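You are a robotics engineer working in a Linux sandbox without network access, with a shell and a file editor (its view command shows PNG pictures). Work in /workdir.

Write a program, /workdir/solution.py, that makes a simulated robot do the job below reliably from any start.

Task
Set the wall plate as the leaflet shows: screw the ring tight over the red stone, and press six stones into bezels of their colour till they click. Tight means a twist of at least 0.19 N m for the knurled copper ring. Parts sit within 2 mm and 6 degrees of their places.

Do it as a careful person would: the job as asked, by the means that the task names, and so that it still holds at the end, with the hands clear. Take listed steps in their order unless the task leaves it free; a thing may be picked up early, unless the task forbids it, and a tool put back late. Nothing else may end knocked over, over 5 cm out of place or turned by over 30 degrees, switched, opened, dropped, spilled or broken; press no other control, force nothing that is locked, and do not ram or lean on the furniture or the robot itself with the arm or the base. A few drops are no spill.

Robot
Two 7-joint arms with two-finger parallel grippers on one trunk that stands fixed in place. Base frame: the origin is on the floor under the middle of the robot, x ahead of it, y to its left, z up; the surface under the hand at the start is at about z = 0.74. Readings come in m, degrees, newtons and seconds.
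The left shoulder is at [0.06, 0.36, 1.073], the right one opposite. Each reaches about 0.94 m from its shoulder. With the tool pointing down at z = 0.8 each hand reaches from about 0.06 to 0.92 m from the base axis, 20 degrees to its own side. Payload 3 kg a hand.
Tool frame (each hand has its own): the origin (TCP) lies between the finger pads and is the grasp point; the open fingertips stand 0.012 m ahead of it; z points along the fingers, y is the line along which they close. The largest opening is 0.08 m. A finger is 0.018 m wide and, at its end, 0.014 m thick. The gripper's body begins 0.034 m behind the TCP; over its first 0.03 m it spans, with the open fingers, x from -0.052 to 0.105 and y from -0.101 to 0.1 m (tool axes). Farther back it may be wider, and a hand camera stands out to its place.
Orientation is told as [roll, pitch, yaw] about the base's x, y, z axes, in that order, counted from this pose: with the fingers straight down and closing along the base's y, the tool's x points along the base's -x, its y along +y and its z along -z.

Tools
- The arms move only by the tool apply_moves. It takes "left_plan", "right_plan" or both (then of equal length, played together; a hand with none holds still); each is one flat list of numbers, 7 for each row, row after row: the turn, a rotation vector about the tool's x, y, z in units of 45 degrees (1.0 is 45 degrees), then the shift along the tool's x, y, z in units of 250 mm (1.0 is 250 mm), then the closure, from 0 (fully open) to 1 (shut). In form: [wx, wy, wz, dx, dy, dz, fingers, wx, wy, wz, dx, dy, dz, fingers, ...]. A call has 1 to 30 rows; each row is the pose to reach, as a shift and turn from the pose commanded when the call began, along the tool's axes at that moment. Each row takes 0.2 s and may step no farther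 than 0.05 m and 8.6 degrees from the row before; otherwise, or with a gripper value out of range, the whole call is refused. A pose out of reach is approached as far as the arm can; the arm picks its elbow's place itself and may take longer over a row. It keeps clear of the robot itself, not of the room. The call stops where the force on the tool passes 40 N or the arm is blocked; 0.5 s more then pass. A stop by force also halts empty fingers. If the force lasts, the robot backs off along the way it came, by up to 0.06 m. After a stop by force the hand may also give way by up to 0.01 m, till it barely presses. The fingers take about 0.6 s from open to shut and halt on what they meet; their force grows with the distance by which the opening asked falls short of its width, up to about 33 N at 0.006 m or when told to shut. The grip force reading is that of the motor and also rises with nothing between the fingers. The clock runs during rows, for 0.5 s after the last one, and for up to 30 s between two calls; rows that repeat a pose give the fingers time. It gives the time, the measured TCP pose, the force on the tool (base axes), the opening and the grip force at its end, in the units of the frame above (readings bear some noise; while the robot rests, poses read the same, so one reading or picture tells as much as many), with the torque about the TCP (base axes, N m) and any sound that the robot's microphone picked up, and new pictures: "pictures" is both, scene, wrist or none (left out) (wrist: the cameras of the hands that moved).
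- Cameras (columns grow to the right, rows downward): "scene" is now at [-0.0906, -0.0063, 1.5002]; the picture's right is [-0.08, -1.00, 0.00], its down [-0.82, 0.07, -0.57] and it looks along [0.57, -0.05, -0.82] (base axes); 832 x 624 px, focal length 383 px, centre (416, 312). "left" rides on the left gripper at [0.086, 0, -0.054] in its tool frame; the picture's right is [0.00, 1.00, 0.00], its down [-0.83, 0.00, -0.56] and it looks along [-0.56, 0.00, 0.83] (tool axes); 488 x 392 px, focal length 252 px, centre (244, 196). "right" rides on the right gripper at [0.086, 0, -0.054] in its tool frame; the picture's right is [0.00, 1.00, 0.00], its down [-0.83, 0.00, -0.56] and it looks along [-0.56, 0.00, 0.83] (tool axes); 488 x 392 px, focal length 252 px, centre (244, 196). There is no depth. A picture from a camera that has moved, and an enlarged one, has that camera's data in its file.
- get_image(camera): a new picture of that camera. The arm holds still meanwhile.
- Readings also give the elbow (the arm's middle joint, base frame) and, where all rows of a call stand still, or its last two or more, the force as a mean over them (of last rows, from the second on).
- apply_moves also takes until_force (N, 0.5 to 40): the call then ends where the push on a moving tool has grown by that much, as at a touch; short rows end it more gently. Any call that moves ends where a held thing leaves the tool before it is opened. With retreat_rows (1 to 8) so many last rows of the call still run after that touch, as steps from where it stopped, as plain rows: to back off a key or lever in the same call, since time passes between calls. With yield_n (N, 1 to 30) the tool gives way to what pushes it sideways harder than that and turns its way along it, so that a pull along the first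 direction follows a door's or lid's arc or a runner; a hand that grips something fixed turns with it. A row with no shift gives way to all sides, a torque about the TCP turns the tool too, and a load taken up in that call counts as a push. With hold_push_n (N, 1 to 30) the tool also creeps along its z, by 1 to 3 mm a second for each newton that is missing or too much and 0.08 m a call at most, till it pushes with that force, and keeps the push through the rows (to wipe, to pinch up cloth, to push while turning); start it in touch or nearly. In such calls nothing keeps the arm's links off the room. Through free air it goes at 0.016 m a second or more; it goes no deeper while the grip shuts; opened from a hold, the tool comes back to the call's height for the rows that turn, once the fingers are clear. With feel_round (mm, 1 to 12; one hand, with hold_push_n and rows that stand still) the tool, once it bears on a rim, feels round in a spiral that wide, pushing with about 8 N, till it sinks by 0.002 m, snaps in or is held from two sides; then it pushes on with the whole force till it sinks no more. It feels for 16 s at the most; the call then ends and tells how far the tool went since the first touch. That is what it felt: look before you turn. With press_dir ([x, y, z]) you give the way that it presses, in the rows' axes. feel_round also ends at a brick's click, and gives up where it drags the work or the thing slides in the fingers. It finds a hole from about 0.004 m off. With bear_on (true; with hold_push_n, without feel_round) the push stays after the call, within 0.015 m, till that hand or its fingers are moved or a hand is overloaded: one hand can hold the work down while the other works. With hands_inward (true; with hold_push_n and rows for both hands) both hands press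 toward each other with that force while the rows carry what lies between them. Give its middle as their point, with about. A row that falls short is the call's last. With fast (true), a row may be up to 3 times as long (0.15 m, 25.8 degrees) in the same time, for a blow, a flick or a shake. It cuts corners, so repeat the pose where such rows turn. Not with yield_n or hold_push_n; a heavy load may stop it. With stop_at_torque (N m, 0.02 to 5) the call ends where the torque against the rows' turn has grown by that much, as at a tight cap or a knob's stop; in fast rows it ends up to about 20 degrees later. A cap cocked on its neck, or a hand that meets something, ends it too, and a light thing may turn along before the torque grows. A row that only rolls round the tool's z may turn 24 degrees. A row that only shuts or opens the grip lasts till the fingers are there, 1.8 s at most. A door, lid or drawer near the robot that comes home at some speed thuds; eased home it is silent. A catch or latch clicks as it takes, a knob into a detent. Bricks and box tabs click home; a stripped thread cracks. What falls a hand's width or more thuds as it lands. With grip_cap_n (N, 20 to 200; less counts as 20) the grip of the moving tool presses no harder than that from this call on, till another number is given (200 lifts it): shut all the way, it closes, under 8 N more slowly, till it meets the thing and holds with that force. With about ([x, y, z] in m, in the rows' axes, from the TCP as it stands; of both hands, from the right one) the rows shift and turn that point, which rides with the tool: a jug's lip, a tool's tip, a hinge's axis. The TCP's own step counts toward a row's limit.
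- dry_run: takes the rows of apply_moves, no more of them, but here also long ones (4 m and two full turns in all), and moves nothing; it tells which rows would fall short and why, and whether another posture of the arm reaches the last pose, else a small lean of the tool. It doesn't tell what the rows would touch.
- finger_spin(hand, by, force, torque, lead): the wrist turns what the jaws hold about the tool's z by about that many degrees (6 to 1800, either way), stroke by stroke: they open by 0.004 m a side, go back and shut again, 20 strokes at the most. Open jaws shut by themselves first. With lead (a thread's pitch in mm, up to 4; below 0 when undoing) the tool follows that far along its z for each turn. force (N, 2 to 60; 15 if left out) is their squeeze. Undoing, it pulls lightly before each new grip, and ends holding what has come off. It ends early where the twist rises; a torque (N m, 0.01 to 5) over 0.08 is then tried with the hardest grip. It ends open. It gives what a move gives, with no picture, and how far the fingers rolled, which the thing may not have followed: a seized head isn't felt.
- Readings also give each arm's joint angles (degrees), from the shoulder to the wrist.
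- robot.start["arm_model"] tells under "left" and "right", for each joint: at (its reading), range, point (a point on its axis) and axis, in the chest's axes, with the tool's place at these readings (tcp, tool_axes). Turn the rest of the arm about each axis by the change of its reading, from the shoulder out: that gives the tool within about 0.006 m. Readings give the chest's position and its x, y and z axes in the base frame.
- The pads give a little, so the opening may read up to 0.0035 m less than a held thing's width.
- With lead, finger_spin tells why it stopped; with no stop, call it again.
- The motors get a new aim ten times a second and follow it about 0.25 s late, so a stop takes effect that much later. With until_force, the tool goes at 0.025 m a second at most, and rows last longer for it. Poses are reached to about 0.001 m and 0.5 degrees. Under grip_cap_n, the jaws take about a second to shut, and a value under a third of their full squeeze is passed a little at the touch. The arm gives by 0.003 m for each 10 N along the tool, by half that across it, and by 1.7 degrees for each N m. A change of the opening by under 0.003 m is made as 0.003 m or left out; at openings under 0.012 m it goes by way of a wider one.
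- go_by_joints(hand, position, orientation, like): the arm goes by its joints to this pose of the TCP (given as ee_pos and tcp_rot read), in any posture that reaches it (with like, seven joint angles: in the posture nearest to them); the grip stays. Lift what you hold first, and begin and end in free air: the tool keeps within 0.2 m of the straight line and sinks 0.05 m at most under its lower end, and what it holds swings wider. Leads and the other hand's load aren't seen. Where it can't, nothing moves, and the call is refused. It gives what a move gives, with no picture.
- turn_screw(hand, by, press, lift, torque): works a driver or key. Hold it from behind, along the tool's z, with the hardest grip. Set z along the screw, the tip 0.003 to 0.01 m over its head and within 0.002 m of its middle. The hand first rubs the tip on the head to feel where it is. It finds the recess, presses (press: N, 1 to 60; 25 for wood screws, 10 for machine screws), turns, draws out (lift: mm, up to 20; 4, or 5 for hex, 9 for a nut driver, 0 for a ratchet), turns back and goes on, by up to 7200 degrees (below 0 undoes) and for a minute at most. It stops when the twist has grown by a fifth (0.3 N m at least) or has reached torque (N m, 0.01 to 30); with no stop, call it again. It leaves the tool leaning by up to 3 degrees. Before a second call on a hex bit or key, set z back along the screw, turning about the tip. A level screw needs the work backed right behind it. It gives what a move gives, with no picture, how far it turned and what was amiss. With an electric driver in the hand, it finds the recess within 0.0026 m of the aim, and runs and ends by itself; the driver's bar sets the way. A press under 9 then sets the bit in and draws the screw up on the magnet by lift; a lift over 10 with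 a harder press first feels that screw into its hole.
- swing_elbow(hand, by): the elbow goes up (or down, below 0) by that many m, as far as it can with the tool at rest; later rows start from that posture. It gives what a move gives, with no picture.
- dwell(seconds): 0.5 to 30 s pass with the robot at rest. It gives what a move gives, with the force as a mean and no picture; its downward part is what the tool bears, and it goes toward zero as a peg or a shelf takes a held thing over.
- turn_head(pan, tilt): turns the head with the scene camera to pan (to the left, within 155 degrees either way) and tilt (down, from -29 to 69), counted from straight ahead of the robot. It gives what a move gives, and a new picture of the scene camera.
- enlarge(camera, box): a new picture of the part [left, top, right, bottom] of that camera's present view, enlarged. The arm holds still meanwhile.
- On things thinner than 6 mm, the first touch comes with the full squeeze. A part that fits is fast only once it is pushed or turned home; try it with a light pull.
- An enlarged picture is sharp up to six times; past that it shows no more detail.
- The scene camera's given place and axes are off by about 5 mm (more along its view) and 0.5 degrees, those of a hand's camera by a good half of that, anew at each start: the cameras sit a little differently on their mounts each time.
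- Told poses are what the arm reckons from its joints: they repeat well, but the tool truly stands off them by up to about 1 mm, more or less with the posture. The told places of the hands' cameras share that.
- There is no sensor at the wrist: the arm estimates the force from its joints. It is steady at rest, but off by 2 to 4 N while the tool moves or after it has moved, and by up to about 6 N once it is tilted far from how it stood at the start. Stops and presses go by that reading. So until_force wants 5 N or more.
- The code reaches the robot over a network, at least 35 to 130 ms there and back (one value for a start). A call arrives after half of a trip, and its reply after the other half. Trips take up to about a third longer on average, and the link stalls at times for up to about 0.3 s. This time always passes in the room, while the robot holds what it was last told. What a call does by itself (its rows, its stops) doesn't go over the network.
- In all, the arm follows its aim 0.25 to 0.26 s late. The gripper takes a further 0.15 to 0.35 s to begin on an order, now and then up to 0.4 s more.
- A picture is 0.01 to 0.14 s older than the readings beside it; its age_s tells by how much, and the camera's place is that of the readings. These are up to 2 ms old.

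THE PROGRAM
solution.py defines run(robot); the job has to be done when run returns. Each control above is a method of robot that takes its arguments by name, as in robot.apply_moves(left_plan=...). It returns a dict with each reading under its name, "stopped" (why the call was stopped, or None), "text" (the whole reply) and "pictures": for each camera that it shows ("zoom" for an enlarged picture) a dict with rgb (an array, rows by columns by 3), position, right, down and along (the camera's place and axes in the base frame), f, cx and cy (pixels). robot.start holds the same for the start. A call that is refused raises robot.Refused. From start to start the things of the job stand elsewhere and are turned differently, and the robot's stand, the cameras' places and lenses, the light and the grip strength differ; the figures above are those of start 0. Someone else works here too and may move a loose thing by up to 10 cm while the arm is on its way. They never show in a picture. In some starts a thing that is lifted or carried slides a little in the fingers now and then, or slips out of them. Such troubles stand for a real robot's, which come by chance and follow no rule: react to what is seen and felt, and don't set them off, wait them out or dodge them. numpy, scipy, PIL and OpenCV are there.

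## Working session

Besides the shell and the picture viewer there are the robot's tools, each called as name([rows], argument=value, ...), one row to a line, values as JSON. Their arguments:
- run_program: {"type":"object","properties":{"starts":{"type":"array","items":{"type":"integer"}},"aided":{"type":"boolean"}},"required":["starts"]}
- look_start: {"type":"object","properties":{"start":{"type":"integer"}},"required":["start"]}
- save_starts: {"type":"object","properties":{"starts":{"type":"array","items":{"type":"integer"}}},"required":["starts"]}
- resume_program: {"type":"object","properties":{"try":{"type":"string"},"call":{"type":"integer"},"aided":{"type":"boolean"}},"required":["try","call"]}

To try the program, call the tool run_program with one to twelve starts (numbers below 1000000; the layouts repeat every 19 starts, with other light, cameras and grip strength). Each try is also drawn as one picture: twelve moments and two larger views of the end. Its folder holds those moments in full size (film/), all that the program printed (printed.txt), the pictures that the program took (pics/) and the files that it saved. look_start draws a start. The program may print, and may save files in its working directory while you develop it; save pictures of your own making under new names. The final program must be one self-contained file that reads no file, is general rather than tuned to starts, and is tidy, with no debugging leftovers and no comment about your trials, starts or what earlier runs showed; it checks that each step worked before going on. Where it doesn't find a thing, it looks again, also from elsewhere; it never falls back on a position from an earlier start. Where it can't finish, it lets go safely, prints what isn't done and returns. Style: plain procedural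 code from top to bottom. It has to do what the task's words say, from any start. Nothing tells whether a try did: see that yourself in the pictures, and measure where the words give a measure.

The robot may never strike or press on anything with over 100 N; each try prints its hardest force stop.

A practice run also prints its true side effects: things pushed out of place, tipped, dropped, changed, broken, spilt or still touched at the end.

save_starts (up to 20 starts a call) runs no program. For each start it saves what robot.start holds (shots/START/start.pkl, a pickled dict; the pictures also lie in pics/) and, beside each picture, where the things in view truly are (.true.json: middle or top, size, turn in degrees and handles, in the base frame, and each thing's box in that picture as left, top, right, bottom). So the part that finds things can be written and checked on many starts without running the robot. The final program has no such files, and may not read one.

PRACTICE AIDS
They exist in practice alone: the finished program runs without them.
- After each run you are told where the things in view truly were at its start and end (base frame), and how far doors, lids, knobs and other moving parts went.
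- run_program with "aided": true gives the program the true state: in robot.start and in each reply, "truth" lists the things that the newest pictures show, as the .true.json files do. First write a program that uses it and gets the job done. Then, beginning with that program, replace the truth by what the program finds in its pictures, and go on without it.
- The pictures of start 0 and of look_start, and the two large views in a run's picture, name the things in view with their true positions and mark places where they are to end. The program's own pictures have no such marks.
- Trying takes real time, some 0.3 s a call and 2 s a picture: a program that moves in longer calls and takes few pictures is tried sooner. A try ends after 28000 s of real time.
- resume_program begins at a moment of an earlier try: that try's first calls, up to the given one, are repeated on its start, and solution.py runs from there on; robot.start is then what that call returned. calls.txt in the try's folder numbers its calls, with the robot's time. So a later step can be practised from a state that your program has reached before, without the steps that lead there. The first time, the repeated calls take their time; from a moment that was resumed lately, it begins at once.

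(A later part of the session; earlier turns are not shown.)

```bash
cd /workdir; cat > dev/a_base.py <<'EOF'
"""Set the wall plate: red stone, copper ring screwed tight, then the teal, blue and green stones."""
from types import SimpleNamespace

import cv2
import numpy as np
from scipy.ndimage import gaussian_filter1d, map_coordinates
from scipy.optimize import least_squares
from scipy.spatial.transform import Rotation

# The robot (m, degrees).
NOMINAL_TABLE = 0.74
TIP = 0.0122
FULL_OPENING = 0.08
SIDE = {"left": 1, "right": -1}
SHOULDER = {"left": np.array([0.06, 0.36]), "right": np.array([0.06, -0.36])}
FINGERS_DOWN = np.diag([-1.0, 1.0, -1.0])
CAMERA_PLACE = np.array([0.0862, 0.0, -0.0546])
CAMERA_AXES = np.array([[0.0, -0.8268, -0.5625], [1.0, 0.0, 0.0], [0.0, -0.5625, 0.8268]])
UP = np.array([0.0, 0.0, 1.0])

# The plate; heights count from the table.
PLATE_RADIUS = 0.080
PLATE_FLOOR = 0.0072
BEZEL_CIRCLE = 0.052
BEZEL_BORE = 0.0104
BEZEL_RIM = 0.0121
DISC_RADIUS = 0.007
SOCKET_RIM = 0.0162
RING_START = 0.0109
BEZEL_COLOURS = ["teal", "blue", "green"] * 2

# The parts: outline as (radius, height) pairs, width at the grip, height of the fingertips on the part.
DOME = np.radians(np.arange(0, 91, 15))
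STONE = dict(outline=[(0.010, 0.0)] + [(0.010 * np.cos(a), 0.012 + 0.007 * np.sin(a)) for a in DOME],
             width=0.020, hold=0.0063)
PARTS = {
    "red": dict(outline=[(0.014, 0.0), (0.014, 0.009)]
                + [(0.0116 * np.cos(a), 0.0165 + 0.008 * np.sin(a)) for a in DOME], width=0.0232, hold=0.0105),
    "ring": dict(outline=[(0.021, 0.0), (0.021, 0.011), (0.0195, 0.012)], width=0.042, hold=0.0062),
    "teal": STONE, "blue": STONE, "green": STONE,
}

# Colours after white balance: hue range (degrees) and least saturation.
TABLE_COLOUR = np.array([0.86, 1.0, 1.2])
HUES = {"red": (-25, 8, 0.42), "ring": (8, 27, 0.40), "green": (90, 158, 0.30), "teal": (158, 199, 0.33),
        "blue": (219, 260, 0.42)}

# Heights of the TCP over the table.
LOOK_HEIGHT = 0.10
CARRY_HEIGHT = 0.06

now = SimpleNamespace()


class Stuck(Exception):
    """The job cannot go on."""


class Again(Exception):
    """A step did not work and is to be tried anew."""


# ---------------------------------------------------------------- moving

def heading(degrees):
    return np.array([np.cos(np.radians(degrees)), np.sin(np.radians(degrees)), 0.0])


def down(yaw=0.0, pitch=0.0):
    return Rotation.from_euler("ZY", [yaw, pitch], degrees=True).as_matrix() @ FINGERS_DOWN


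def yaw_of(axes):
    return np.degrees(np.arctan2(-axes[0, 1], axes[1, 1]))


def above(place, height):
    return np.array([place[0], place[1], now.table + height])


def reading(name):
    return now.reply[f"{now.hand}_{name}"]


def told_pose(hand):
    turn = Rotation.from_euler("xyz", now.reply[f"{hand}_tcp_rot"], degrees=True)
    return np.array(now.reply[f"{hand}_ee_pos"]), turn.as_matrix() @ FINGERS_DOWN


def arm():
    return now.arms[now.hand]


def play(rows, **options):
    """Plays rows of (turn in degrees, shift in m), given in the axes of the commanded pose."""
    closure = 1 - arm().opening / FULL_OPENING
    plan = [float(v) for turn, shift in rows for v in (*np.divide(turn, 45), *np.divide(shift, 0.25), closure)]
    now.reply = now.robot.apply_moves(**{f"{now.hand}_plan": plan}, **options)
    now.sounds += str(now.reply.get("heard", ""))
    log_reply(len(rows), options)  #DEV
    return now.reply["stopped"]


def go(place=None, axes=None, step=0.045, **options):
    """Moves the TCP in a straight line; returns why it stopped short, or None."""
    start, start_axes = arm().place, arm().axes
    place = start if place is None else np.asarray(place, float)
    axes = start_axes if axes is None else axes
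    turn = Rotation.from_matrix(start_axes.T @ axes).as_rotvec(degrees=True)
    count = int(max(1, np.ceil(np.linalg.norm(place - start) / step), np.ceil(np.linalg.norm(turn) / 8.3)))
    poses = [(start + (place - start) * k / count,
              start_axes @ Rotation.from_rotvec(turn * k / count, degrees=True).as_matrix())
             for k in [*range(1, count + 1), count]]
    for first in range(0, len(poses), 30):
        batch = poses[first:first + 30]
        rows = [(Rotation.from_matrix(arm().axes.T @ a).as_rotvec(degrees=True), arm().axes.T @ (p - arm().place))
                for p, a in batch]
        stopped = play(rows, **options)
        if stopped:
            note_stop(stopped, start, place)
            return stopped
        arm().place, arm().axes = batch[-1]
    return None


def note_stop(stopped, start, end):
    """Follows the robot's own account of the commanded pose after a stop."""
    place, axes = told_pose(now.hand)
    if "row's line" in stopped:
        way = (end - start) / np.linalg.norm(end - start)
        arm().place = start + way * ((place - start) @ way)
    else:
        arm().place, arm().axes = place, axes


def fingers(opening):
    arm().opening = opening
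    play([(np.zeros(3), np.zeros(3))] * 2)


def rise(height):
    """Goes straight up to at least that height."""
    if arm().place[2] < now.table + height - 0.001:
        go(above(arm().place, height), step=0.03)


def travel(place, axes, **options):
    """Goes through free air: up first, then across, then down."""
    rise(min(place[2] - now.table, LOOK_HEIGHT))
    if arm().place[2] > place[2] + 0.03 and np.linalg.norm((arm().place - place)[:2]) > 0.08:
        stopped = go([place[0], place[1], arm().place[2]], axes, **options) or go(place, **options)
    else:
        stopped = go(place, axes, **options)
    if stopped or np.linalg.norm(told_pose(now.hand)[0] - place) > 0.006:
        raise Again("the hand did not get where it was sent")


def park():
    """Takes the working hand up and out to its own side."""
    home = np.array([0.32, 0.56 * SIDE[now.hand], now.table + 0.31])
    if np.linalg.norm(arm().place - home) > 0.01:
        rise(0.16)
        go([min(arm().place[0], 0.48), arm().place[1], max(arm().place[2], now.table + 0.24)], down())
        go(home, down())


# ---------------------------------------------------------------- pictures

def make_view(picture, camera):
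    """A picture with its colours balanced and its camera's pose corrected."""
    axes = np.array([picture["right"], picture["down"], picture["along"]]).T
    tool_axes = Rotation.from_matrix(axes @ CAMERA_AXES.T).as_matrix()
    rgb = cv2.GaussianBlur(picture["rgb"].astype(np.float32), (0, 0), 0.7) * now.gains[camera]
    view = SimpleNamespace(rgb=rgb.astype(np.float32), camera=camera, told_place=np.array(picture["position"]),
                           told_axes=axes, f=picture["f"], centre=np.array([picture["cx"], picture["cy"]]),
                           size=np.array(rgb.shape[1::-1]), tool_axes=tool_axes,
                           tool=picture["position"] - tool_axes @ CAMERA_PLACE)
    view.hsv = cv2.cvtColor(view.rgb + 3, cv2.COLOR_RGB2HSV)
    return mounted(view, now.mounts[camera])


def mounted(view, mount):
    view.place = view.told_place + view.told_axes @ mount[:3]
    view.axes = view.told_axes @ Rotation.from_rotvec(mount[3:]).as_matrix()
    return view


def look(camera=None):
    camera = camera or now.hand
    reply = now.robot.get_image(camera=camera)
    log_picture(reply)  #DEV
    return make_view(reply["pictures"][camera], camera)


def look_closer(view, points):
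    """An enlarged picture of the part of the view that holds these points."""
    pixels = project(view, points)
    half = min(max(np.max(np.ptp(pixels, axis=0) / view.size), 1 / 6), 1.0) * view.size / 2
    middle = np.clip((pixels.min(axis=0) + pixels.max(axis=0)) / 2, half, view.size - half)
    box = [int(round(v)) for v in (*(middle - half), *(middle + half))]
    reply = now.robot.enlarge(camera=view.camera, box=box)
    log_picture(reply)  #DEV
    return make_view(reply["pictures"]["zoom"], view.camera)


def project(view, points):
    local = (np.asarray(points) - view.place) @ view.axes
    return view.centre + view.f * local[..., :2] / np.maximum(local[..., 2:], 1e-3)


def on_level(view, pixels, height):
    """Where the rays through these pixels meet the level at that height over the table."""
    flat = (np.asarray(pixels) - view.centre) / view.f
    rays = np.concatenate([flat, np.ones_like(flat[..., :1])], axis=-1) @ view.axes.T
    return view.place + rays * (now.table + height - view.place[2]) / np.minimum(rays[..., 2:], -1e-3)


def inside(view, pixels, border=1):
    return np.all((pixels > border) & (pixels < view.size - border), axis=-1)


def sample(image, pixels):
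    return map_coordinates(image, [pixels[..., 1] - 0.5, pixels[..., 0] - 0.5], order=1, mode="nearest")


def circle(centre, radius, count=36):
    return centre + radius * np.array([heading(a) for a in np.arange(count) * 360 / count])


def balance(view, middle):
    """Finds the camera's colour gains from the bare table round a place."""
    pixels = project(view, np.concatenate([circle(above(middle, 0), r, 120) for r in np.arange(0.10, 0.18, 0.01)]))
    columns, rows = pixels[inside(view, pixels)].astype(int).T
    colours = view.rgb[rows, columns] / now.gains[view.camera] + 1
    ratios = colours / colours[:, 1:2]
    bluish = ratios[:, 2] / ratios[:, 0]
    now.gains[view.camera] = TABLE_COLOUR / np.median(ratios[bluish > np.percentile(bluish, 30)], axis=0)


def colour_mask(view, kind):
    low, high, least = HUES[kind]
    return ((view.hsv[..., 0] - low) % 360 < high - low) & (view.hsv[..., 1] > least) & (view.hsv[..., 2] > 18)


def table_mask(view):
    return (abs(view.hsv[..., 0] - 214) < 16) & (abs(view.hsv[..., 1] - 0.29) < 0.13)


def blobs(view, kind):
    """The patches of one colour, each as its middle, its area in square m across the view, and its hull."""
    mask = cv2.morphologyEx(colour_mask(view, kind).astype(np.uint8), cv2.MORPH_OPEN, np.ones((3, 3), np.uint8))
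    found = []
    for contour in cv2.findContours(mask, cv2.RETR_EXTERNAL, cv2.CHAIN_APPROX_SIMPLE)[0]:
        hull = cv2.convexHull(contour)
        moments = cv2.moments(hull)
        if moments["m00"] < 12:
            continue
        middle = np.array([moments["m10"], moments["m01"]]) / moments["m00"] + 0.5
        ray = on_level(view, middle, 0.01) - view.place
        depth = ray @ view.axes[:, 2]
        area = moments["m00"] * (depth / view.f) ** 2 * depth / np.linalg.norm(ray)
        found.append(SimpleNamespace(middle=middle, area=area, hull=hull[:, 0] + 0.5))
    return found


def find_edges(planes, pixels, normals, span, falling=False):
    """The strongest edge along each normal within span pixels: its offset and its strength."""
    offsets = np.arange(-span - 2, span + 2.01, 0.25)
    lines = pixels[:, None] + normals[:, None] * offsets[:, None]
    slopes = np.array([gaussian_filter1d(sample(p, lines), 2.5, axis=1, order=1) * 4 for p in planes])[..., 8:-8]
    strength = -slopes[0] if falling else np.linalg.norm(slopes, axis=0)
    best = strength.argmax(axis=1)
    at_end = (best == 0) | (best == strength.shape[1] - 1)
    return offsets[8 + best], np.where(at_end, 0, strength.max(axis=1))

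EOF
cat > dev/b_see.py <<'EOF'

# ---------------------------------------------------------------- seeing the plate

def bezel_place(plate, index):
    return above(plate, PLATE_FLOOR) + BEZEL_CIRCLE * heading(plate[2] + 60 * index)


def fit_plate(places, guess, weights=None):
    """The plate's x, y and turn that best match bezel places given by their index."""
    weights = weights or {}

    def misses(plate):
        off = [(bezel_place(plate, k) - p)[:2] * weights.get(k, 1) for k, p in places.items()]
        return np.append(np.ravel(off), (plate[2] - guess[2]) * 1e-4)

    return least_squares(misses, guess, x_scale=[1e-3, 1e-3, 1]).x


def spot_plate(view, tolerance=0.005):
    """Looks for the six coloured spots anywhere in the view; returns the plate's rough pose or None."""
    spots = {}
    for colour in BEZEL_COLOURS[:3]:
        middles = np.array([b.middle for b in blobs(view, colour) if 2.5e-5 < b.area < 7e-4]).reshape(-1, 2)
        for k in range(6):
            if BEZEL_COLOURS[k] == colour:
                spots[k] = on_level(view, middles, PLATE_FLOOR + (0.010 if k in now.filled else 0))
    best, best_score = None, 3.0
    for k in range(6):
        for other in ((k + 2) % 6, (k + 3) % 6):
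            chord = BEZEL_CIRCLE * (heading(60 * other) - heading(60 * k))
            for first in spots[k]:
                for second in spots[other]:
                    way = second - first
                    if abs(np.linalg.norm(way[:2]) - np.linalg.norm(chord)) > 1.5 * tolerance:
                        continue
                    turn = np.degrees(np.arctan2(way[1], way[0]) - np.arctan2(chord[1], chord[0]))
                    plate = np.append((first - BEZEL_CIRCLE * heading(turn + 60 * k))[:2], turn)
                    if now.plate is not None:
                        plate[2] = now.plate[2] + (turn - now.plate[2] + 180) % 360 - 180
                    score, matches = match_plate(view, plate, spots, tolerance)
                    if score > best_score:
                        best, best_score = fit_plate(matches, plate), score
    return best


def match_plate(view, plate, spots, tolerance):
    score, matches = 0.0, {}
    for k, places in spots.items():
        distances = np.linalg.norm((places - bezel_place(plate, k))[:, :2], axis=1)
        if len(places) and distances.min() < 1.5 * tolerance:
            matches[k] = places[distances.argmin()]
            score += 1 - 0.3 * (distances.min() / (1.5 * tolerance)) ** 2
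    rim = project(view, circle(above(plate, PLATE_FLOOR), 0.88 * PLATE_RADIUS))
    columns, rows = rim[inside(view, rim)].astype(int).T
    red, _, blue = view.rgb[rows, columns].T
    if len(rows) < 12 or np.mean(red > 1.15 * blue) < 0.4:
        return 0.0, matches
    return score - (0 if now.plate is None else abs(plate[2] - now.plate[2]) / 1800), matches


def measure_disc(view, guess):
    """The middle of the coloured disc on a bezel's floor, from the part of its edge in sight, or None."""
    contrast = view.rgb[..., 1:].max(axis=2) - view.rgb[..., 0]
    middle = guess.copy()
    for reach in (0.003, 0.0015, 0.001):
        rim = circle(middle, DISC_RADIUS)
        pixels = project(view, rim)
        along = np.roll(pixels, -1, axis=0) - np.roll(pixels, 1, axis=0)
        normals = along[:, ::-1] * [1, -1] / np.linalg.norm(along, axis=1, keepdims=True)
        normals *= np.sign(np.sum(normals * (pixels - pixels.mean(axis=0))))
        at_mouth = on_level(view, pixels, BEZEL_RIM) - middle
        seen = (inside(view, pixels, 4) & (np.linalg.norm(at_mouth[:, :2], axis=1) < BEZEL_BORE - 0.0003)
                & (pixels[:, 1] - view.centre[1] < 0.17 * view.f))
        if seen.sum() < 18:
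            return None
        scale = view.f / np.linalg.norm(middle - view.place)
        offsets, strength = find_edges([contrast], pixels[seen], normals[seen], max(reach * scale, 2), falling=True)
        edge = on_level(view, pixels[seen] + normals[seen] * offsets[:, None], PLATE_FLOOR)[strength > 2.5, :2]
        if len(edge) < 15:
            return None
        fit = least_squares(lambda v: np.append(np.linalg.norm(edge - v[:2], axis=1) - v[2], 2 * (v[2] - DISC_RADIUS)),
                            [*middle[:2], DISC_RADIUS], loss="cauchy", f_scale=3e-4, x_scale=1e-3)
        middle[:2] = fit.x[:2]
    return middle if np.sum(abs(fit.fun) < 5e-4) > 0.7 * seen.sum() else None


def measure_discs(view, plate):
    found = {k: measure_disc(view, bezel_place(plate, k)) for k in range(6) if k not in now.filled}
    return {k: place for k, place in found.items() if place is not None and shows_colour(view, place, BEZEL_COLOURS[k])}


def shows_colour(view, place, colour):
    columns, rows = project(view, circle(place, 0.003, 12)).astype(int).T
    low, high, _ = HUES[colour]
    return low - 12 < np.median(view.hsv[rows, columns, 0]) < high + 8


def measure_plate(view, target=None):
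    """Updates the plate's pose from a hand's picture; tells whether it was measured exactly."""
    for searching in (False, True):
        if searching:
            rough = spot_plate(view)
            if rough is None:
                return False
            now.plate = rough
        discs = measure_discs(view, now.plate)
        if (len(discs) < 2 and target is None) or (target is not None and target not in discs):
            continue
        plate = fit_plate(discs, now.plate, {target: 2})
        miss = max(np.linalg.norm(bezel_place(plate, k) - p) for k, p in discs.items())
        log("plate", np.round(plate, 4), "moved", np.round((plate - now.plate) * [1e3, 1e3, 1], 2), list(discs), round(miss * 1e3, 2))  #DEV
        if miss < 0.001:
            now.plate = plate
            return True
    return False


def overview():
    """An enlarged picture of the work area from the head, with both hands out of the way."""
    middle = [0.47, -0.04] if now.plate is None else [now.plate[0] - 0.04, now.plate[1]]
    view = look("scene")
    if now.plate is None:
        balance(view, middle)
    corners = [above(np.add(middle, [x, y]), 0) for x in (-0.26, 0.24) for y in (-0.35, 0.35)]
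    return look_closer(view, corners)


def survey():
    """Finds the plate and the loose parts with the head's camera, turning the head where needed."""
    for pan, tilt in ((0, 54), (-20, 50), (20, 50), (0, 40)):
        now.robot.turn_head(pan=pan, tilt=tilt)
        view = overview()
        plate = spot_plate(view)
        if plate is not None:
            now.plate = plate
            now.places = {kind: loose_parts(view, kind) for kind in PARTS}
            log("survey", np.round(plate, 4), {k: np.round(v, 3).tolist() for k, v in now.places.items()})  #DEV
            return
    raise Stuck("the plate is not to be seen")


def calibrate():
    """Finds how the hand's camera sits on its mount, from views of the plate from several sides."""
    views = []
    for yaw, height, ahead in ((0, 0.13, 0.025), (-65, 0.11, 0.02), (65, 0.11, 0.02), (0, 0.08, 0.025)):
        travel(above(now.plate, height) + ahead * heading(yaw), down(yaw))
        view = look()
        if not views:
            balance(view, now.plate)
            view = look()
        plate = spot_plate(view)
        if plate is None:
            raise Again("the plate is not where it was")
        now.plate = plate
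        views.append((view, {k: project(view, p) for k, p in measure_discs(view, plate).items()}))
    if sum(len(pixels) > 0 for _, pixels in views) < len(views):
        raise Again("the bezels are not to be seen")

    def misses(v):
        off = [project(mounted(view, v[:6]), bezel_place(v[6:], k)) - pixel
               for view, pixels in views for k, pixel in pixels.items()]
        return np.concatenate([np.ravel(off), v[:3] * 0.2 / 0.004, v[3:6] * 0.2 / 0.006, [(v[8] - now.plate[2]) * 0.05]])

    fit = least_squares(misses, np.append(np.zeros(6), now.plate), loss="soft_l1", f_scale=0.4,
                        x_scale=[1e-3] * 3 + [5e-3] * 3 + [1e-3, 1e-3, 1])
    log("calibrate", np.round(fit.x[:3] * 1e3, 2), np.round(np.degrees(fit.x[3:6]), 2), np.round(fit.x[6:], 4), [len(p) for _, p in views], np.round(np.percentile(abs(fit.fun), [50, 90, 100]), 2))  #DEV
    if np.percentile(abs(fit.fun), 90) > 1.0:
        raise Again("the plate moved while it was measured")
    now.mounts[now.hand], now.plate = fit.x[:6], fit.x[6:]


def feel_table():
    """Finds the table's height by a touch on the empty socket, and shifts the camera's mount to match."""
    arm().opening = 0.0
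    travel(above(now.plate, CARRY_HEIGHT), down())
    if not measure_plate(look()):
        raise Again("the plate is not where it was")
    travel(above(now.plate, SOCKET_RIM + TIP + 0.008), down())
    touched = go(above(now.plate, SOCKET_RIM + TIP - 0.008), step=0.0015, until_force=5)
    view = look()
    rise(CARRY_HEIGHT)
    if not touched:
        raise Again("the socket was not felt")
    change = view.tool[2] - TIP - SOCKET_RIM - now.table
    now.table += change
    now.mounts[now.hand][:3] += view.told_axes.T @ (change * UP)
    log("table", now.table)  #DEV


# ---------------------------------------------------------------- seeing the parts

def body(kind):
    """Points on a part's surface, with its foot at the origin and its axis along z."""
    return np.concatenate([circle(height * UP, radius, 72) for radius, height in PARTS[kind]["outline"]])


def radius_of(kind):
    return PARTS[kind]["outline"][0][0]


def height_of(kind):
    return PARTS[kind]["outline"][-1][1]


def loose_blobs(view, kind):
    """The patches that may be loose parts of that kind, the likeliest first, each with its place."""
    radius = radius_of(kind)
    table = table_mask(view).astype(np.float32)
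    found = []
    for blob in blobs(view, kind):
        blob.place = on_level(view, blob.middle, 0.45 * height_of(kind))
        off_plate = np.linalg.norm((blob.place - above(now.plate, 0))[:2])
        if not 0.4 < blob.area / (np.pi * radius ** 2) < 1.8 or off_plate > 0.45:
            continue
        if off_plate < PLATE_RADIUS:
            continue
        around = project(view, circle(blob.place, radius + 0.011))
        blob.on_table = sample(table, around).mean()
        if blob.on_table > 0.25:
            found.append(blob)
    return sorted(found, key=lambda b: -b.on_table)


def loose_parts(view, kind):
    return [blob.place for blob in loose_blobs(view, kind)]


def fit_outline(views, kind, pose, guess, reaches, prior=None):
    """Fits a part's outline to the edges in the views.

    pose(values) gives the part's foot and axes. Returns the values and the share of the outline that lies on edges.
    """
    points = body(kind)
    normals = circle(np.zeros(3), 1.0, 72)[:, :2]
    values = np.array(guess, float)
    for reach in reaches:
        foot, axes = pose(values)
        matches = []
        for view in views:
            pixels = project(view, foot + points @ axes.T)
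            outer = (pixels @ normals.T).argmax(axis=0)
            scale = view.f / ((foot - view.place) @ view.axes[:, 2])
            planes = np.moveaxis(np.sqrt(view.rgb + 4) * 20, 2, 0)
            offsets, strength = find_edges([planes[1] * 0.5, planes[0] - planes[1], planes[2] - planes[1]],
                                           pixels[outer], normals, max(reach * scale, 1.5))
            good = (strength > 1.0) & inside(view, pixels[outer], 2)
            matches.append((view, points[outer[good]], normals[good], scale,
                            np.sum(pixels[outer] * normals, axis=1)[good] + offsets[good]))

        def misses(v):
            foot, axes = pose(v)
            off = [(np.sum(project(view, foot + p @ axes.T) * n, axis=1) - edge) / scale
                   for view, p, n, scale, edge in matches]
            return np.concatenate(off + [1e-5 * (v - guess) if prior is None else prior(v)])

        fit = least_squares(misses, values, loss="cauchy", f_scale=max(reach / 4, 2e-4), x_scale="jac")
        values = fit.x
    return values, np.sum(abs(fit.fun[:-len(values)]) < 4e-4) / (len(normals) * len(views))


def hull_fit(view, kind, blob):
    """The place of an upright part whose outline best matches a colour patch."""
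    points = body(kind)
    normals = circle(np.zeros(3), 1.0, 36)[:, :2]
    seen = (blob.hull @ normals.T).max(axis=0)
    scale = view.f / ((blob.place - view.place) @ view.axes[:, 2])

    def misses(v):
        return ((project(view, above(v, 0) + points) @ normals.T).max(axis=0) - seen) / scale - v[2]

    return least_squares(misses, [*blob.place[:2], 0], loss="soft_l1", f_scale=4e-4, x_scale=1e-3).x[:2]


def measure_upright(view, kind, place):
    """Measures a part that stands on the table near that place; returns its foot and the fit's share."""
    values, share = fit_outline([view], kind, lambda v: (above(v, 0), np.eye(3)), place[:2], (0.0015, 0.0008))
    return above(values, 0), share

EOF
cat > dev/c_do.py <<'EOF'

# ---------------------------------------------------------------- picking up

def use(hand):
    """Makes that hand the working one, with the other parked and its own camera calibrated."""
    if hand != now.hand:
        park()
        now.hand = hand
    if not now.mounts[hand].any():
        travel(above(now.plate, 0.24) - [0.05, 0, 0], down())
        calibrate()
    if not now.table_felt:
        feel_table()
        now.table_felt = True


def best_hand(place):
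    reach = np.linalg.norm(place[:2] - SHOULDER["right"])
    return "right" if 0.225 < reach < 0.76 else "left"


def search(kind):
    """Takes the hand out of the way and surveys the table anew."""
    park()
    survey()
    if not now.places[kind]:
        raise Again(f"no loose {kind} part is to be seen")


def sight(kind):
    """Brings the camera over a loose part of that kind; returns the view and the part's foot."""
    for _ in range(4):
        if not now.places[kind]:
            search(kind)
        place = now.places[kind].pop(0)
        use(best_hand(place))
        arm().opening = PARTS[kind]["width"] + 0.02
        travel(above(place, LOOK_HEIGHT) + [0.02, 0, 0], down())
        view = look()
        found = sorted(loose_blobs(view, kind), key=lambda b: np.linalg.norm(b.place - place))
        if not found:
            continue
        blob = found[0]
        now.places[kind] = [blob.place] + [p for p in now.places[kind] if np.linalg.norm(p - blob.place) > 0.02]
        if np.linalg.norm((blob.place - place)[:2]) < 0.02:
            rough = hull_fit(view, kind, blob)
            close = look_closer(view, circle(blob.place, radius_of(kind) + 0.012))
            foot, share = measure_upright(close, kind, rough)
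            log("sight", kind, np.round(foot, 4), "rough", np.round((rough - foot[:2]) * 1e3, 2), round(share, 2), truth_of(kind, foot))  #DEV
            return view, foot
    raise Again(f"the {kind} part was not found")


def grip_yaw(view, kind, foot):
    """The turn of the hand at which the open fingers have the most room."""
    busy = (~table_mask(view)).astype(np.uint8)
    own = cv2.convexHull(project(view, foot + body(kind) * 1.15).astype(np.int32))
    busy = cv2.fillConvexPoly(busy, own, 0).astype(np.float32)
    inner = radius_of(kind) + 0.003
    room = np.array([[x, side * y, z] for x in np.linspace(-0.013, 0.013, 7) for side in (-1, 1)
                     for y in np.linspace(inner, inner + 0.026, 9) for z in (0.006, 0.014)])

    def cost(yaw):
        points = foot + room @ Rotation.from_euler("z", yaw, degrees=True).as_matrix().T
        on_plate = np.linalg.norm(points[:, :2] - now.plate[:2], axis=1) < PLATE_RADIUS
        return sample(busy, project(view, points)).mean() + on_plate.mean() + abs(yaw) / 1200

    return min(range(-90, 91, 10), key=cost)


def holding(kind):
    return abs(reading("opening") - PARTS[kind]["width"] + 0.0015) < 0.003


def pick(kind):
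    """Picks up a loose part; returns its foot in the tool's frame."""
    view, foot = sight(kind)
    yaw = grip_yaw(view, kind, foot)
    arm().opening = 2 * radius_of(kind) + 0.012
    travel(above(foot, 0.048), down(yaw))
    view = look()
    found = [b for b in loose_blobs(view, kind) if np.linalg.norm((b.place - foot)[:2]) < 0.01]
    if not found:
        raise Again(f"the {kind} part has moved")
    again = hull_fit(view, kind, found[0])
    log("hover", yaw, np.round((again - foot[:2]) * 1e3, 2))  #DEV
    if np.linalg.norm(again - foot[:2]) > 0.002:
        raise Again(f"the {kind} part has moved")
    if go(above(foot, TIP + PARTS[kind]["hold"]), step=0.005, until_force=8):
        raise Again("the fingers met something")
    fingers(0.0)
    if not holding(kind):
        raise Again(f"the {kind} part was missed")
    now.held = kind
    now.places[kind].pop(0)
    view = look()
    offset = view.tool_axes.T @ (foot - view.tool) * [1, 0, 1]
    log("gripped", np.round(offset * 1e3, 2), reading("opening"), reading("grip_force"))  #DEV
    in_hand(view, kind, offset)
    return offset


def in_hand(view, kind, offset):
    foot = view.tool + view.tool_axes @ offset
    close = look_closer(view, foot + (body(kind) - [0, 0, 0.01]) * 1.5 + [0, 0, 0.01])

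    def pose(v):
        return (close.tool + close.tool_axes @ (offset + [v[0], v[1], 0]), close.tool_axes @ FINGERS_DOWN)

    values, share = fit_outline([close], kind, pose, [0, 0], (0.003, 0.0015, 0.0008))
    log("in hand", np.round(values * 1e3, 2), round(share, 2), truth_of(kind, foot), "opening", reading("opening"))  #DEV
    return offset + [values[0], 0, 0], share


# ---------------------------------------------------------------- setting the parts

def seat_of(target):
    return above(now.plate, PLATE_FLOOR) if target is None else bezel_place(now.plate, target)


def place_yaw(target):
    """The turn nearest to straight at which the fingers stand clear of the ring."""
    radial = now.plate[2] + 60 * target
    return min((y for y in range(-60, 61, 5) if abs(np.cos(np.radians(y + 90 - radial))) < 0.6), key=abs)


def check_held(kind):
    if not holding(kind):
        now.held = None
        now.places[kind].insert(0, told_pose(now.hand)[0])
        raise Again(f"the {kind} part slipped out")


def carry(kind, place, axes):
    stopped = go(place, axes, step=0.025)
    check_held(kind)
    if stopped:
        raise Again("the hand was stopped")


def bring_over(kind, target, yaw, offset):
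    """Carries the part over its seat and measures the seat from there."""
    carry(kind, above(arm().place, CARRY_HEIGHT), arm().axes)
    for _ in range(4):
        aim = seat_of(target)
        carry(kind, above(aim - down(yaw) @ offset, CARRY_HEIGHT), down(yaw))
        view = look()
        if measure_plate(view, target) and np.linalg.norm(seat_of(target) - aim) < 0.01:
            return view
    raise Again("the plate was not found")


def lower_into(kind, target, yaw, offset, rim, rest):
    """Lowers the part till it bears; returns the height of its foot over the table."""
    axes = down(yaw)
    aim = above(seat_of(target), rim + 0.004) - axes @ offset
    carry(kind, aim, axes)
    view = look()
    miss = (seat_of(target) - view.tool - view.tool_axes @ offset) * [1, 1, 0]
    if np.linalg.norm(miss) > 0.0004:
        aim = aim + 0.8 * miss
    go(aim - (rim + 0.007 - rest) * UP, step=0.0015, until_force=6)
    check_held(kind)
    height = reading("ee_pos")[2] - offset[2] - now.table
    log("lowered", np.round(miss * 1e3, 2), "foot", round(height * 1e3, 1))  #DEV
    return height


def let_go(kind):
    """Opens the fingers a little and draws the hand straight up, whatever push was left."""
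    fingers(PARTS[kind]["width"] + 0.007)
    now.held = None
    play([(np.zeros(3), [0, 0, -0.04])] * 2)
    view = look()
    arm().place, arm().axes = view.tool, view.tool_axes
    return view


def set_red():
    offset = pick("red")
    view = bring_over("red", None, 0, offset)
    in_hand(view, "red", offset)
    height = lower_into("red", None, 0, offset, SOCKET_RIM, PLATE_FLOOR)
    if height > PLATE_FLOOR + 0.002:
        raise Stuck("the red stone did not go in")
    let_go("red")


def twist(degrees, step, about, **options):
    """Turns the ring clockwise under a push; returns how far it went and whether it was stopped."""
    before = yaw_of(told_pose(now.hand)[1])
    count = int(np.ceil(degrees / step))
    rows = [([0, 0, degrees * k / count], np.zeros(3)) for k in range(1, count + 1)]
    stopped = play(rows, about=[float(about), 0.0, 0.0], **options)
    return (before - yaw_of(told_pose(now.hand)[1]) + 90) % 360 - 90, stopped


def set_ring():
    offset = pick("ring")
    view = bring_over("ring", None, 80, offset)
    in_hand(view, "ring", offset)
    height = lower_into("ring", None, 80, offset, SOCKET_RIM + 0.006, RING_START)
    if height > RING_START + 0.002:
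        raise Stuck("the ring did not go on")
    total, about = 0.0, offset[0]
    for _ in range(14):
        left = 160.0
        while left > 1:
            slow = total > 700
            turned, stopped = twist(min(left, 120 if slow else 160), 4 if slow else 8, about, hold_push_n=8,
                                    stop_at_torque=0.27)
            total, left = total + turned, left - turned
            if stopped:
                twists = [reading("ft_torque")[2]]
                for _ in range(10):
                    turned, _ = twist(3, 3, about, hold_push_n=12)
                    total, left = total + turned, left - turned
                    twists.append(reading("ft_torque")[2])
                    log("tighten", round(total), twists, reading("ee_pos")[2])  #DEV
                    if len(twists) >= 3 and np.mean(twists[-3:]) > 0.32:
                        let_go("ring")
                        log("tight", truth_of("ring", above(now.plate, 0)), truth_of("engraved", above(now.plate, 0)))  #DEV
                        return
                    if len(twists) >= 4 and np.mean(twists[-3:]) < 0.12:
                        break
        let_go("ring")
        travel(above(now.plate, CARRY_HEIGHT), down(80))
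        if not measure_plate(look()):
            raise Stuck("the plate was lost")
        sunk = min(total / 1100, 1) * (RING_START - PLATE_FLOOR)
        go(above(now.plate, RING_START - sunk + 0.018 + TIP))
        go(above(now.plate, RING_START - sunk + 0.0066 + TIP), step=0.005, until_force=8)
        fingers(0.0)
        log("stroke", round(total), reading("opening"), truth_of("ring", above(now.plate, 0)), truth_of("engraved", above(now.plate, 0)))  #DEV
        about = 0.0
    raise Stuck("the ring did not get tight")


def set_stone(target):
    kind = BEZEL_COLOURS[target]
    offset = pick(kind)
    yaw = place_yaw(target)
    view = bring_over(kind, target, yaw, offset)
    in_hand(view, kind, offset)
    now.sounds = ""
    height = lower_into(kind, target, yaw, offset, BEZEL_RIM, PLATE_FLOOR)
    if height > BEZEL_RIM - 0.002:
        play([(np.zeros(3), np.zeros(3))] * 3, hold_push_n=24, feel_round=4)
    if "snap" not in now.sounds:
        play([(np.zeros(3), np.zeros(3))] * 5, hold_push_n=24)
    log("pressed", now.sounds, round((reading("ee_pos")[2] - offset[2] - now.table) * 1e3, 1))  #DEV
    let_go(kind)
    if "snap" not in now.sounds:
        raise Stuck("no click")
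    now.filled.add(target)


# ---------------------------------------------------------------- the job

def persist(step, *arguments):
    for _ in range(6):
        try:
            return step(*arguments)
        except Again as trouble:
            print(f"Trying again: {trouble}.")
            log("AGAIN", trouble)  #DEV
            if now.held:
                raise Stuck(str(trouble))
            fingers(max(reading("opening") + 0.008, 0.03))
            rise(LOOK_HEIGHT)
    raise Stuck("it failed again and again")


def begin(robot):
    now.robot, now.reply, now.sounds = robot, robot.start, ""
    now.table, now.table_felt = NOMINAL_TABLE, False
    now.plate, now.places, now.filled, now.held = None, {}, set(), None
    now.gains = {camera: np.ones(3) for camera in ("scene", "left", "right")}
    now.mounts = {camera: np.zeros(6) for camera in ("scene", "left", "right")}
    now.arms = {}
    for hand in SIDE:
        view = make_view(robot.start["pictures"][hand], hand)
        now.arms[hand] = SimpleNamespace(place=view.tool, axes=view.tool_axes, opening=FULL_OPENING)


def run(robot):
    begin(robot)
    for now.hand in ("left", "right"):
        park()
    try:
        survey()
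        persist(set_red)
        persist(set_ring)
        for target in (0, 3, 1, 4, 2, 5):
            persist(set_stone, target)
        print("Done.")
    except Stuck as trouble:
        print(f"Not done: {trouble}.")
    park()
EOF
cat > dev/d_log.py <<'EOF'


DEV = SimpleNamespace(file=None, truth=[], n=0)
def log(*a):
    if DEV.file is None: DEV.file = open("log.txt", "w")
    DEV.file.write(f"[{DEV.n}] " + " ".join(map(str, a)) + "\n"); DEV.file.flush()
def log_reply(n, options):
    r = now.reply; h = now.hand; DEV.n += 1
    more = {k: v for k, v in r.items() if not k.startswith(("left_", "right_", "left ", "right ", "chest", "head", "clock", "text", "pictures", "truth", "stopped"))}
    log(f"  . t={r['clock']} {h[0]} n={n} p={r[h+'_ee_pos']} r={r[h+'_tcp_rot']} F={r[h+'_wrist_force']} Tz={r[h+'_ft_torque'][2]} o={r[h+'_opening']} g={r[h+'_grip_force']}", options or "", more or "", r["stopped"] or "")
def log_picture(r):
    DEV.n += 1
    if r.get("truth"): DEV.truth = r["truth"]
def truth_of(kind, place):
    ts = [t for t in DEV.truth if kind + " " in t["name"] + " " and "leaflet" not in t["name"]]
    if not ts: return ""
    t = min(ts, key=lambda t: np.linalg.norm(np.array(t["centre"]) - place))
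    return f"TRUE {t['centre']} d={np.round((np.array(t['centre']) - place) * 1e3, 1).tolist()} yaw {t.get('yaw')} tilt {t.get('tilt')}"
EOF
cat > dev/build.sh <<'EOF'
#!/bin/bash
cd /workdir
if [ "$1" = final ]; then cat dev/a_base.py dev/b_see.py dev/c_do.py | grep -v '#DEV' > solution.py
else cat dev/a_base.py dev/b_see.py dev/c_do.py dev/d_log.py > solution.py; fi
python3 -m py_compile solution.py
EOF
chmod +x dev/build.sh; dev/build.sh
cat > dev/off.py <<'EOF'
import sys,json,pickle,glob; sys.path.insert(0,'/workdir')
import numpy as np, cv2, solution as s
from PIL import Image
np.set_printoptions(precision=4,suppress=True,linewidth=170)
s.log=lambda *a: print(*a)
def reset():
    n=s.now; n.table=0.74; n.plate=None; n.filled=set(); n.places={}; n.hand='right'; n.held=None
    n.gains={c:np.ones(3) for c in('scene','left','right')}; n.mounts={c:np.zeros(6) for c in n.gains}
def load(f):
    c={k:(np.array(v) if isinstance(v,list) else v) for k,v in json.load(open(f[:-4]+'.json')).items()}; c['rgb']=np.array(Image.open(f).convert('RGB')); return c
reset()
EOF
cat > dev/t.py <<'EOF'
from off import *
import time
for i in range(19):
    reset(); st=pickle.load(open(f'shots/{i}/start.pkl','rb')); c=st['pictures']['scene']
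    v=s.make_view(c,'scene'); s.balance(v,[0.47,-0.04]); print(np.round(s.now.gains['scene'],2),end=' ')
reset()
V=[pickle.load(open(f'runs/005_start0/p{k}.pkl','rb')) for k in range(9)]
v=s.make_view(V[0],'right'); s.balance(v,[0.511,-0.102]); print(s.now.gains)
s.now.mounts['right']=pickle.load(open('dev/cal0.pkl','rb'))[:6]; s.now.table=0.7406
for c in V+[pickle.load(open(f'runs/006_start0/{k}.pkl','rb')) for k in ('a5','a6','b4')]:
    t=time.time(); v=s.make_view(c,'right'); p=s.spot_plate(v); s.now.plate=p; print(p,end=' '); s.measure_plate(v) or print('no')
for k,kind in (('teal','teal'),('red','red'),('ring','ring')):
  for w in ('top','near','far'):
    v=s.make_view(pickle.load(open(f'runs/005_start0/{k}_{w}.pkl','rb')),'right'); z=s.make_view(pickle.load(open(f'runs/005_start0/{k}_{w}z.pkl','rb')),'right')
    b=min(s.loose_blobs(v,kind),key=lambda b:abs(b.middle[0]-244)); r=s.hull_fit(v,kind,b); print(k,w,r,round(b.area/np.pi/s.radius_of(kind)**2,2),s.measure_upright(z,kind,r))
reset(); c=pickle.load(open('runs/002_start0/all.pkl','rb')); v=s.make_view(c,'scene'); s.balance(v,[0.47,-0.04]); v=s.make_view(c,'scene'); s.now.plate=s.spot_plate(v); print(s.now.plate,{k:s.loose_parts(v,k) for k in s.PARTS})
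EOF
PYTHONPATH=dev python3 dev/t.py
```

```text
Traceback (most recent call last):
  File "/workdir/dev/t.py", line 1, in <module>
    from off import *
  File "/workdir/dev/off.py", line 2, in <module>
    import numpy as np, cv2, solution as s
ModuleNotFoundError: No module named 'cv2'
```

```bash
cd /workdir; echo $PYTHONPATH; python3 dev/t.py
```

```text
[0.94 1.   1.08] [1.01 1.   1.03] [0.93 1.   1.1 ] [0.95 1.   1.08] [0.9  1.   1.14] [0.95 1.   1.04] [0.97 1.   1.03] [1.01 1.   1.05] [0.93 1.   1.1 ] [0.97 1.   1.03] [0.94 1.   1.08] [0.95 1.   1.07] [0.95 1.   1.09] [0.94 1.   1.1 ] [0.97 1.   1.12] [0.91 1.   1.13] [1.04 1.   1.02] [0.97 1.   1.06] [0.96 1.   1.07] {'scene': array([1., 1., 1.]), 'left': array([1., 1., 1.]), 'right': array([1.0327, 1.    , 1.0384])}
[ 0.5117 -0.1029 95.4003] plate [ 0.5119 -0.1028 95.4313] moved [0.23 0.07 0.03] [0, 1, 2, 3, 4, 5] 0.46
[ 0.5119 -0.1026 95.4316] plate [ 0.512  -0.1026 95.4889] moved [0.08 0.02 0.06] [0, 2, 3, 4, 5] 0.38
[ 0.5121 -0.1028 95.584 ] plate [ 0.512  -0.1029 95.5805] moved [-0.08 -0.03 -0.  ] [1, 2, 3, 4, 5] 0.27
[ 0.5121 -0.1026 95.5578] plate [ 0.512  -0.1027 95.5416] moved [-0.14 -0.1  -0.02] [1, 2, 3, 4, 5] 0.29
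[ 0.5121 -0.1028 95.5417] plate [ 0.512  -0.1027 95.6606] moved [-0.16  0.01  0.12] [0, 3] 0.1
[ 0.5122 -0.103  95.9437] plate [ 0.5119 -0.1028 95.559 ] moved [-0.22  0.21 -0.38] [0, 1, 2, 4, 5] 0.18
[ 0.512  -0.1029 95.5245] plate [ 0.512  -0.1027 95.5248] moved [-0.   0.2  0. ] [0, 1, 2, 4, 5] 0.09
[ 0.5117 -0.1028 95.8571] plate [ 0.5119 -0.1027 95.5901] moved [ 0.2   0.09 -0.27] [0, 1, 2, 3, 4, 5] 0.14
[ 0.5121 -0.1028 95.9638] plate [ 0.5119 -0.1026 95.5491] moved [-0.25  0.2  -0.41] [0, 1, 2, 4, 5] 0.25
[ 0.5122 -0.1025 95.5434] plate [ 0.5122 -0.1025 95.6124] moved [ 0.   -0.04  0.07] [0, 2, 3, 4, 5] 0.39
[ 0.5124 -0.1029 95.3887] plate [ 0.5122 -0.1027 95.5203] moved [-0.2   0.12  0.13] [1, 2] 0.19
[ 0.512  -0.1027 95.6477] plate [ 0.5122 -0.1027 95.5815] moved [ 0.11  0.   -0.07] [0, 1, 2, 3] 0.35
teal top [ 0.3858 -0.1803] 1.08 (array([ 0.3854, -0.1804,  0.7406]), np.float64(0.6944444444444444))
teal near [ 0.386  -0.1805] 1.15 (array([ 0.3864, -0.1806,  0.7406]), np.float64(0.9305555555555556))
teal far [ 0.3887 -0.1809] 1.12 (array([ 0.3872, -0.1808,  0.7406]), np.float64(0.9861111111111112))
red top [0.3724 0.0685] 0.83 (array([0.3723, 0.0693, 0.7406]), np.float64(0.7083333333333334))
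red near [0.3731 0.0691] 0.93 (array([0.3736, 0.0686, 0.7406]), np.float64(0.9166666666666666))
red far [0.3748 0.0689] 0.93 (array([0.374 , 0.0688, 0.7406]), np.float64(0.8611111111111112))
ring top [ 0.3782 -0.0067] 0.91 (array([ 0.3783, -0.0069,  0.7406]), np.float64(0.7083333333333334))
ring near [ 0.379 -0.007] 0.78 (array([ 0.3784, -0.0071,  0.7406]), np.float64(0.875))
ring far [ 0.3798 -0.0071] 0.62 (array([ 0.3787, -0.007 ,  0.7406]), np.float64(0.9166666666666666))
[ 0.5141 -0.1045 95.2423] {'red': [array([0.3747, 0.0683, 0.751 ])], 'ring': [array([ 0.3815, -0.0076,  0.7454])], 'teal': [array([ 0.2896, -0.0762,  0.7486]), array([ 0.3869, -0.1811,  0.7485])], 'blue': [array([ 0.3906, -0.1235,  0.7485]), array([0.4669, 0.0638, 0.7485])], 'green': [array([ 0.4373, -0.2876,  0.7485]), array([0.555 , 0.1231, 0.7486])]}
```

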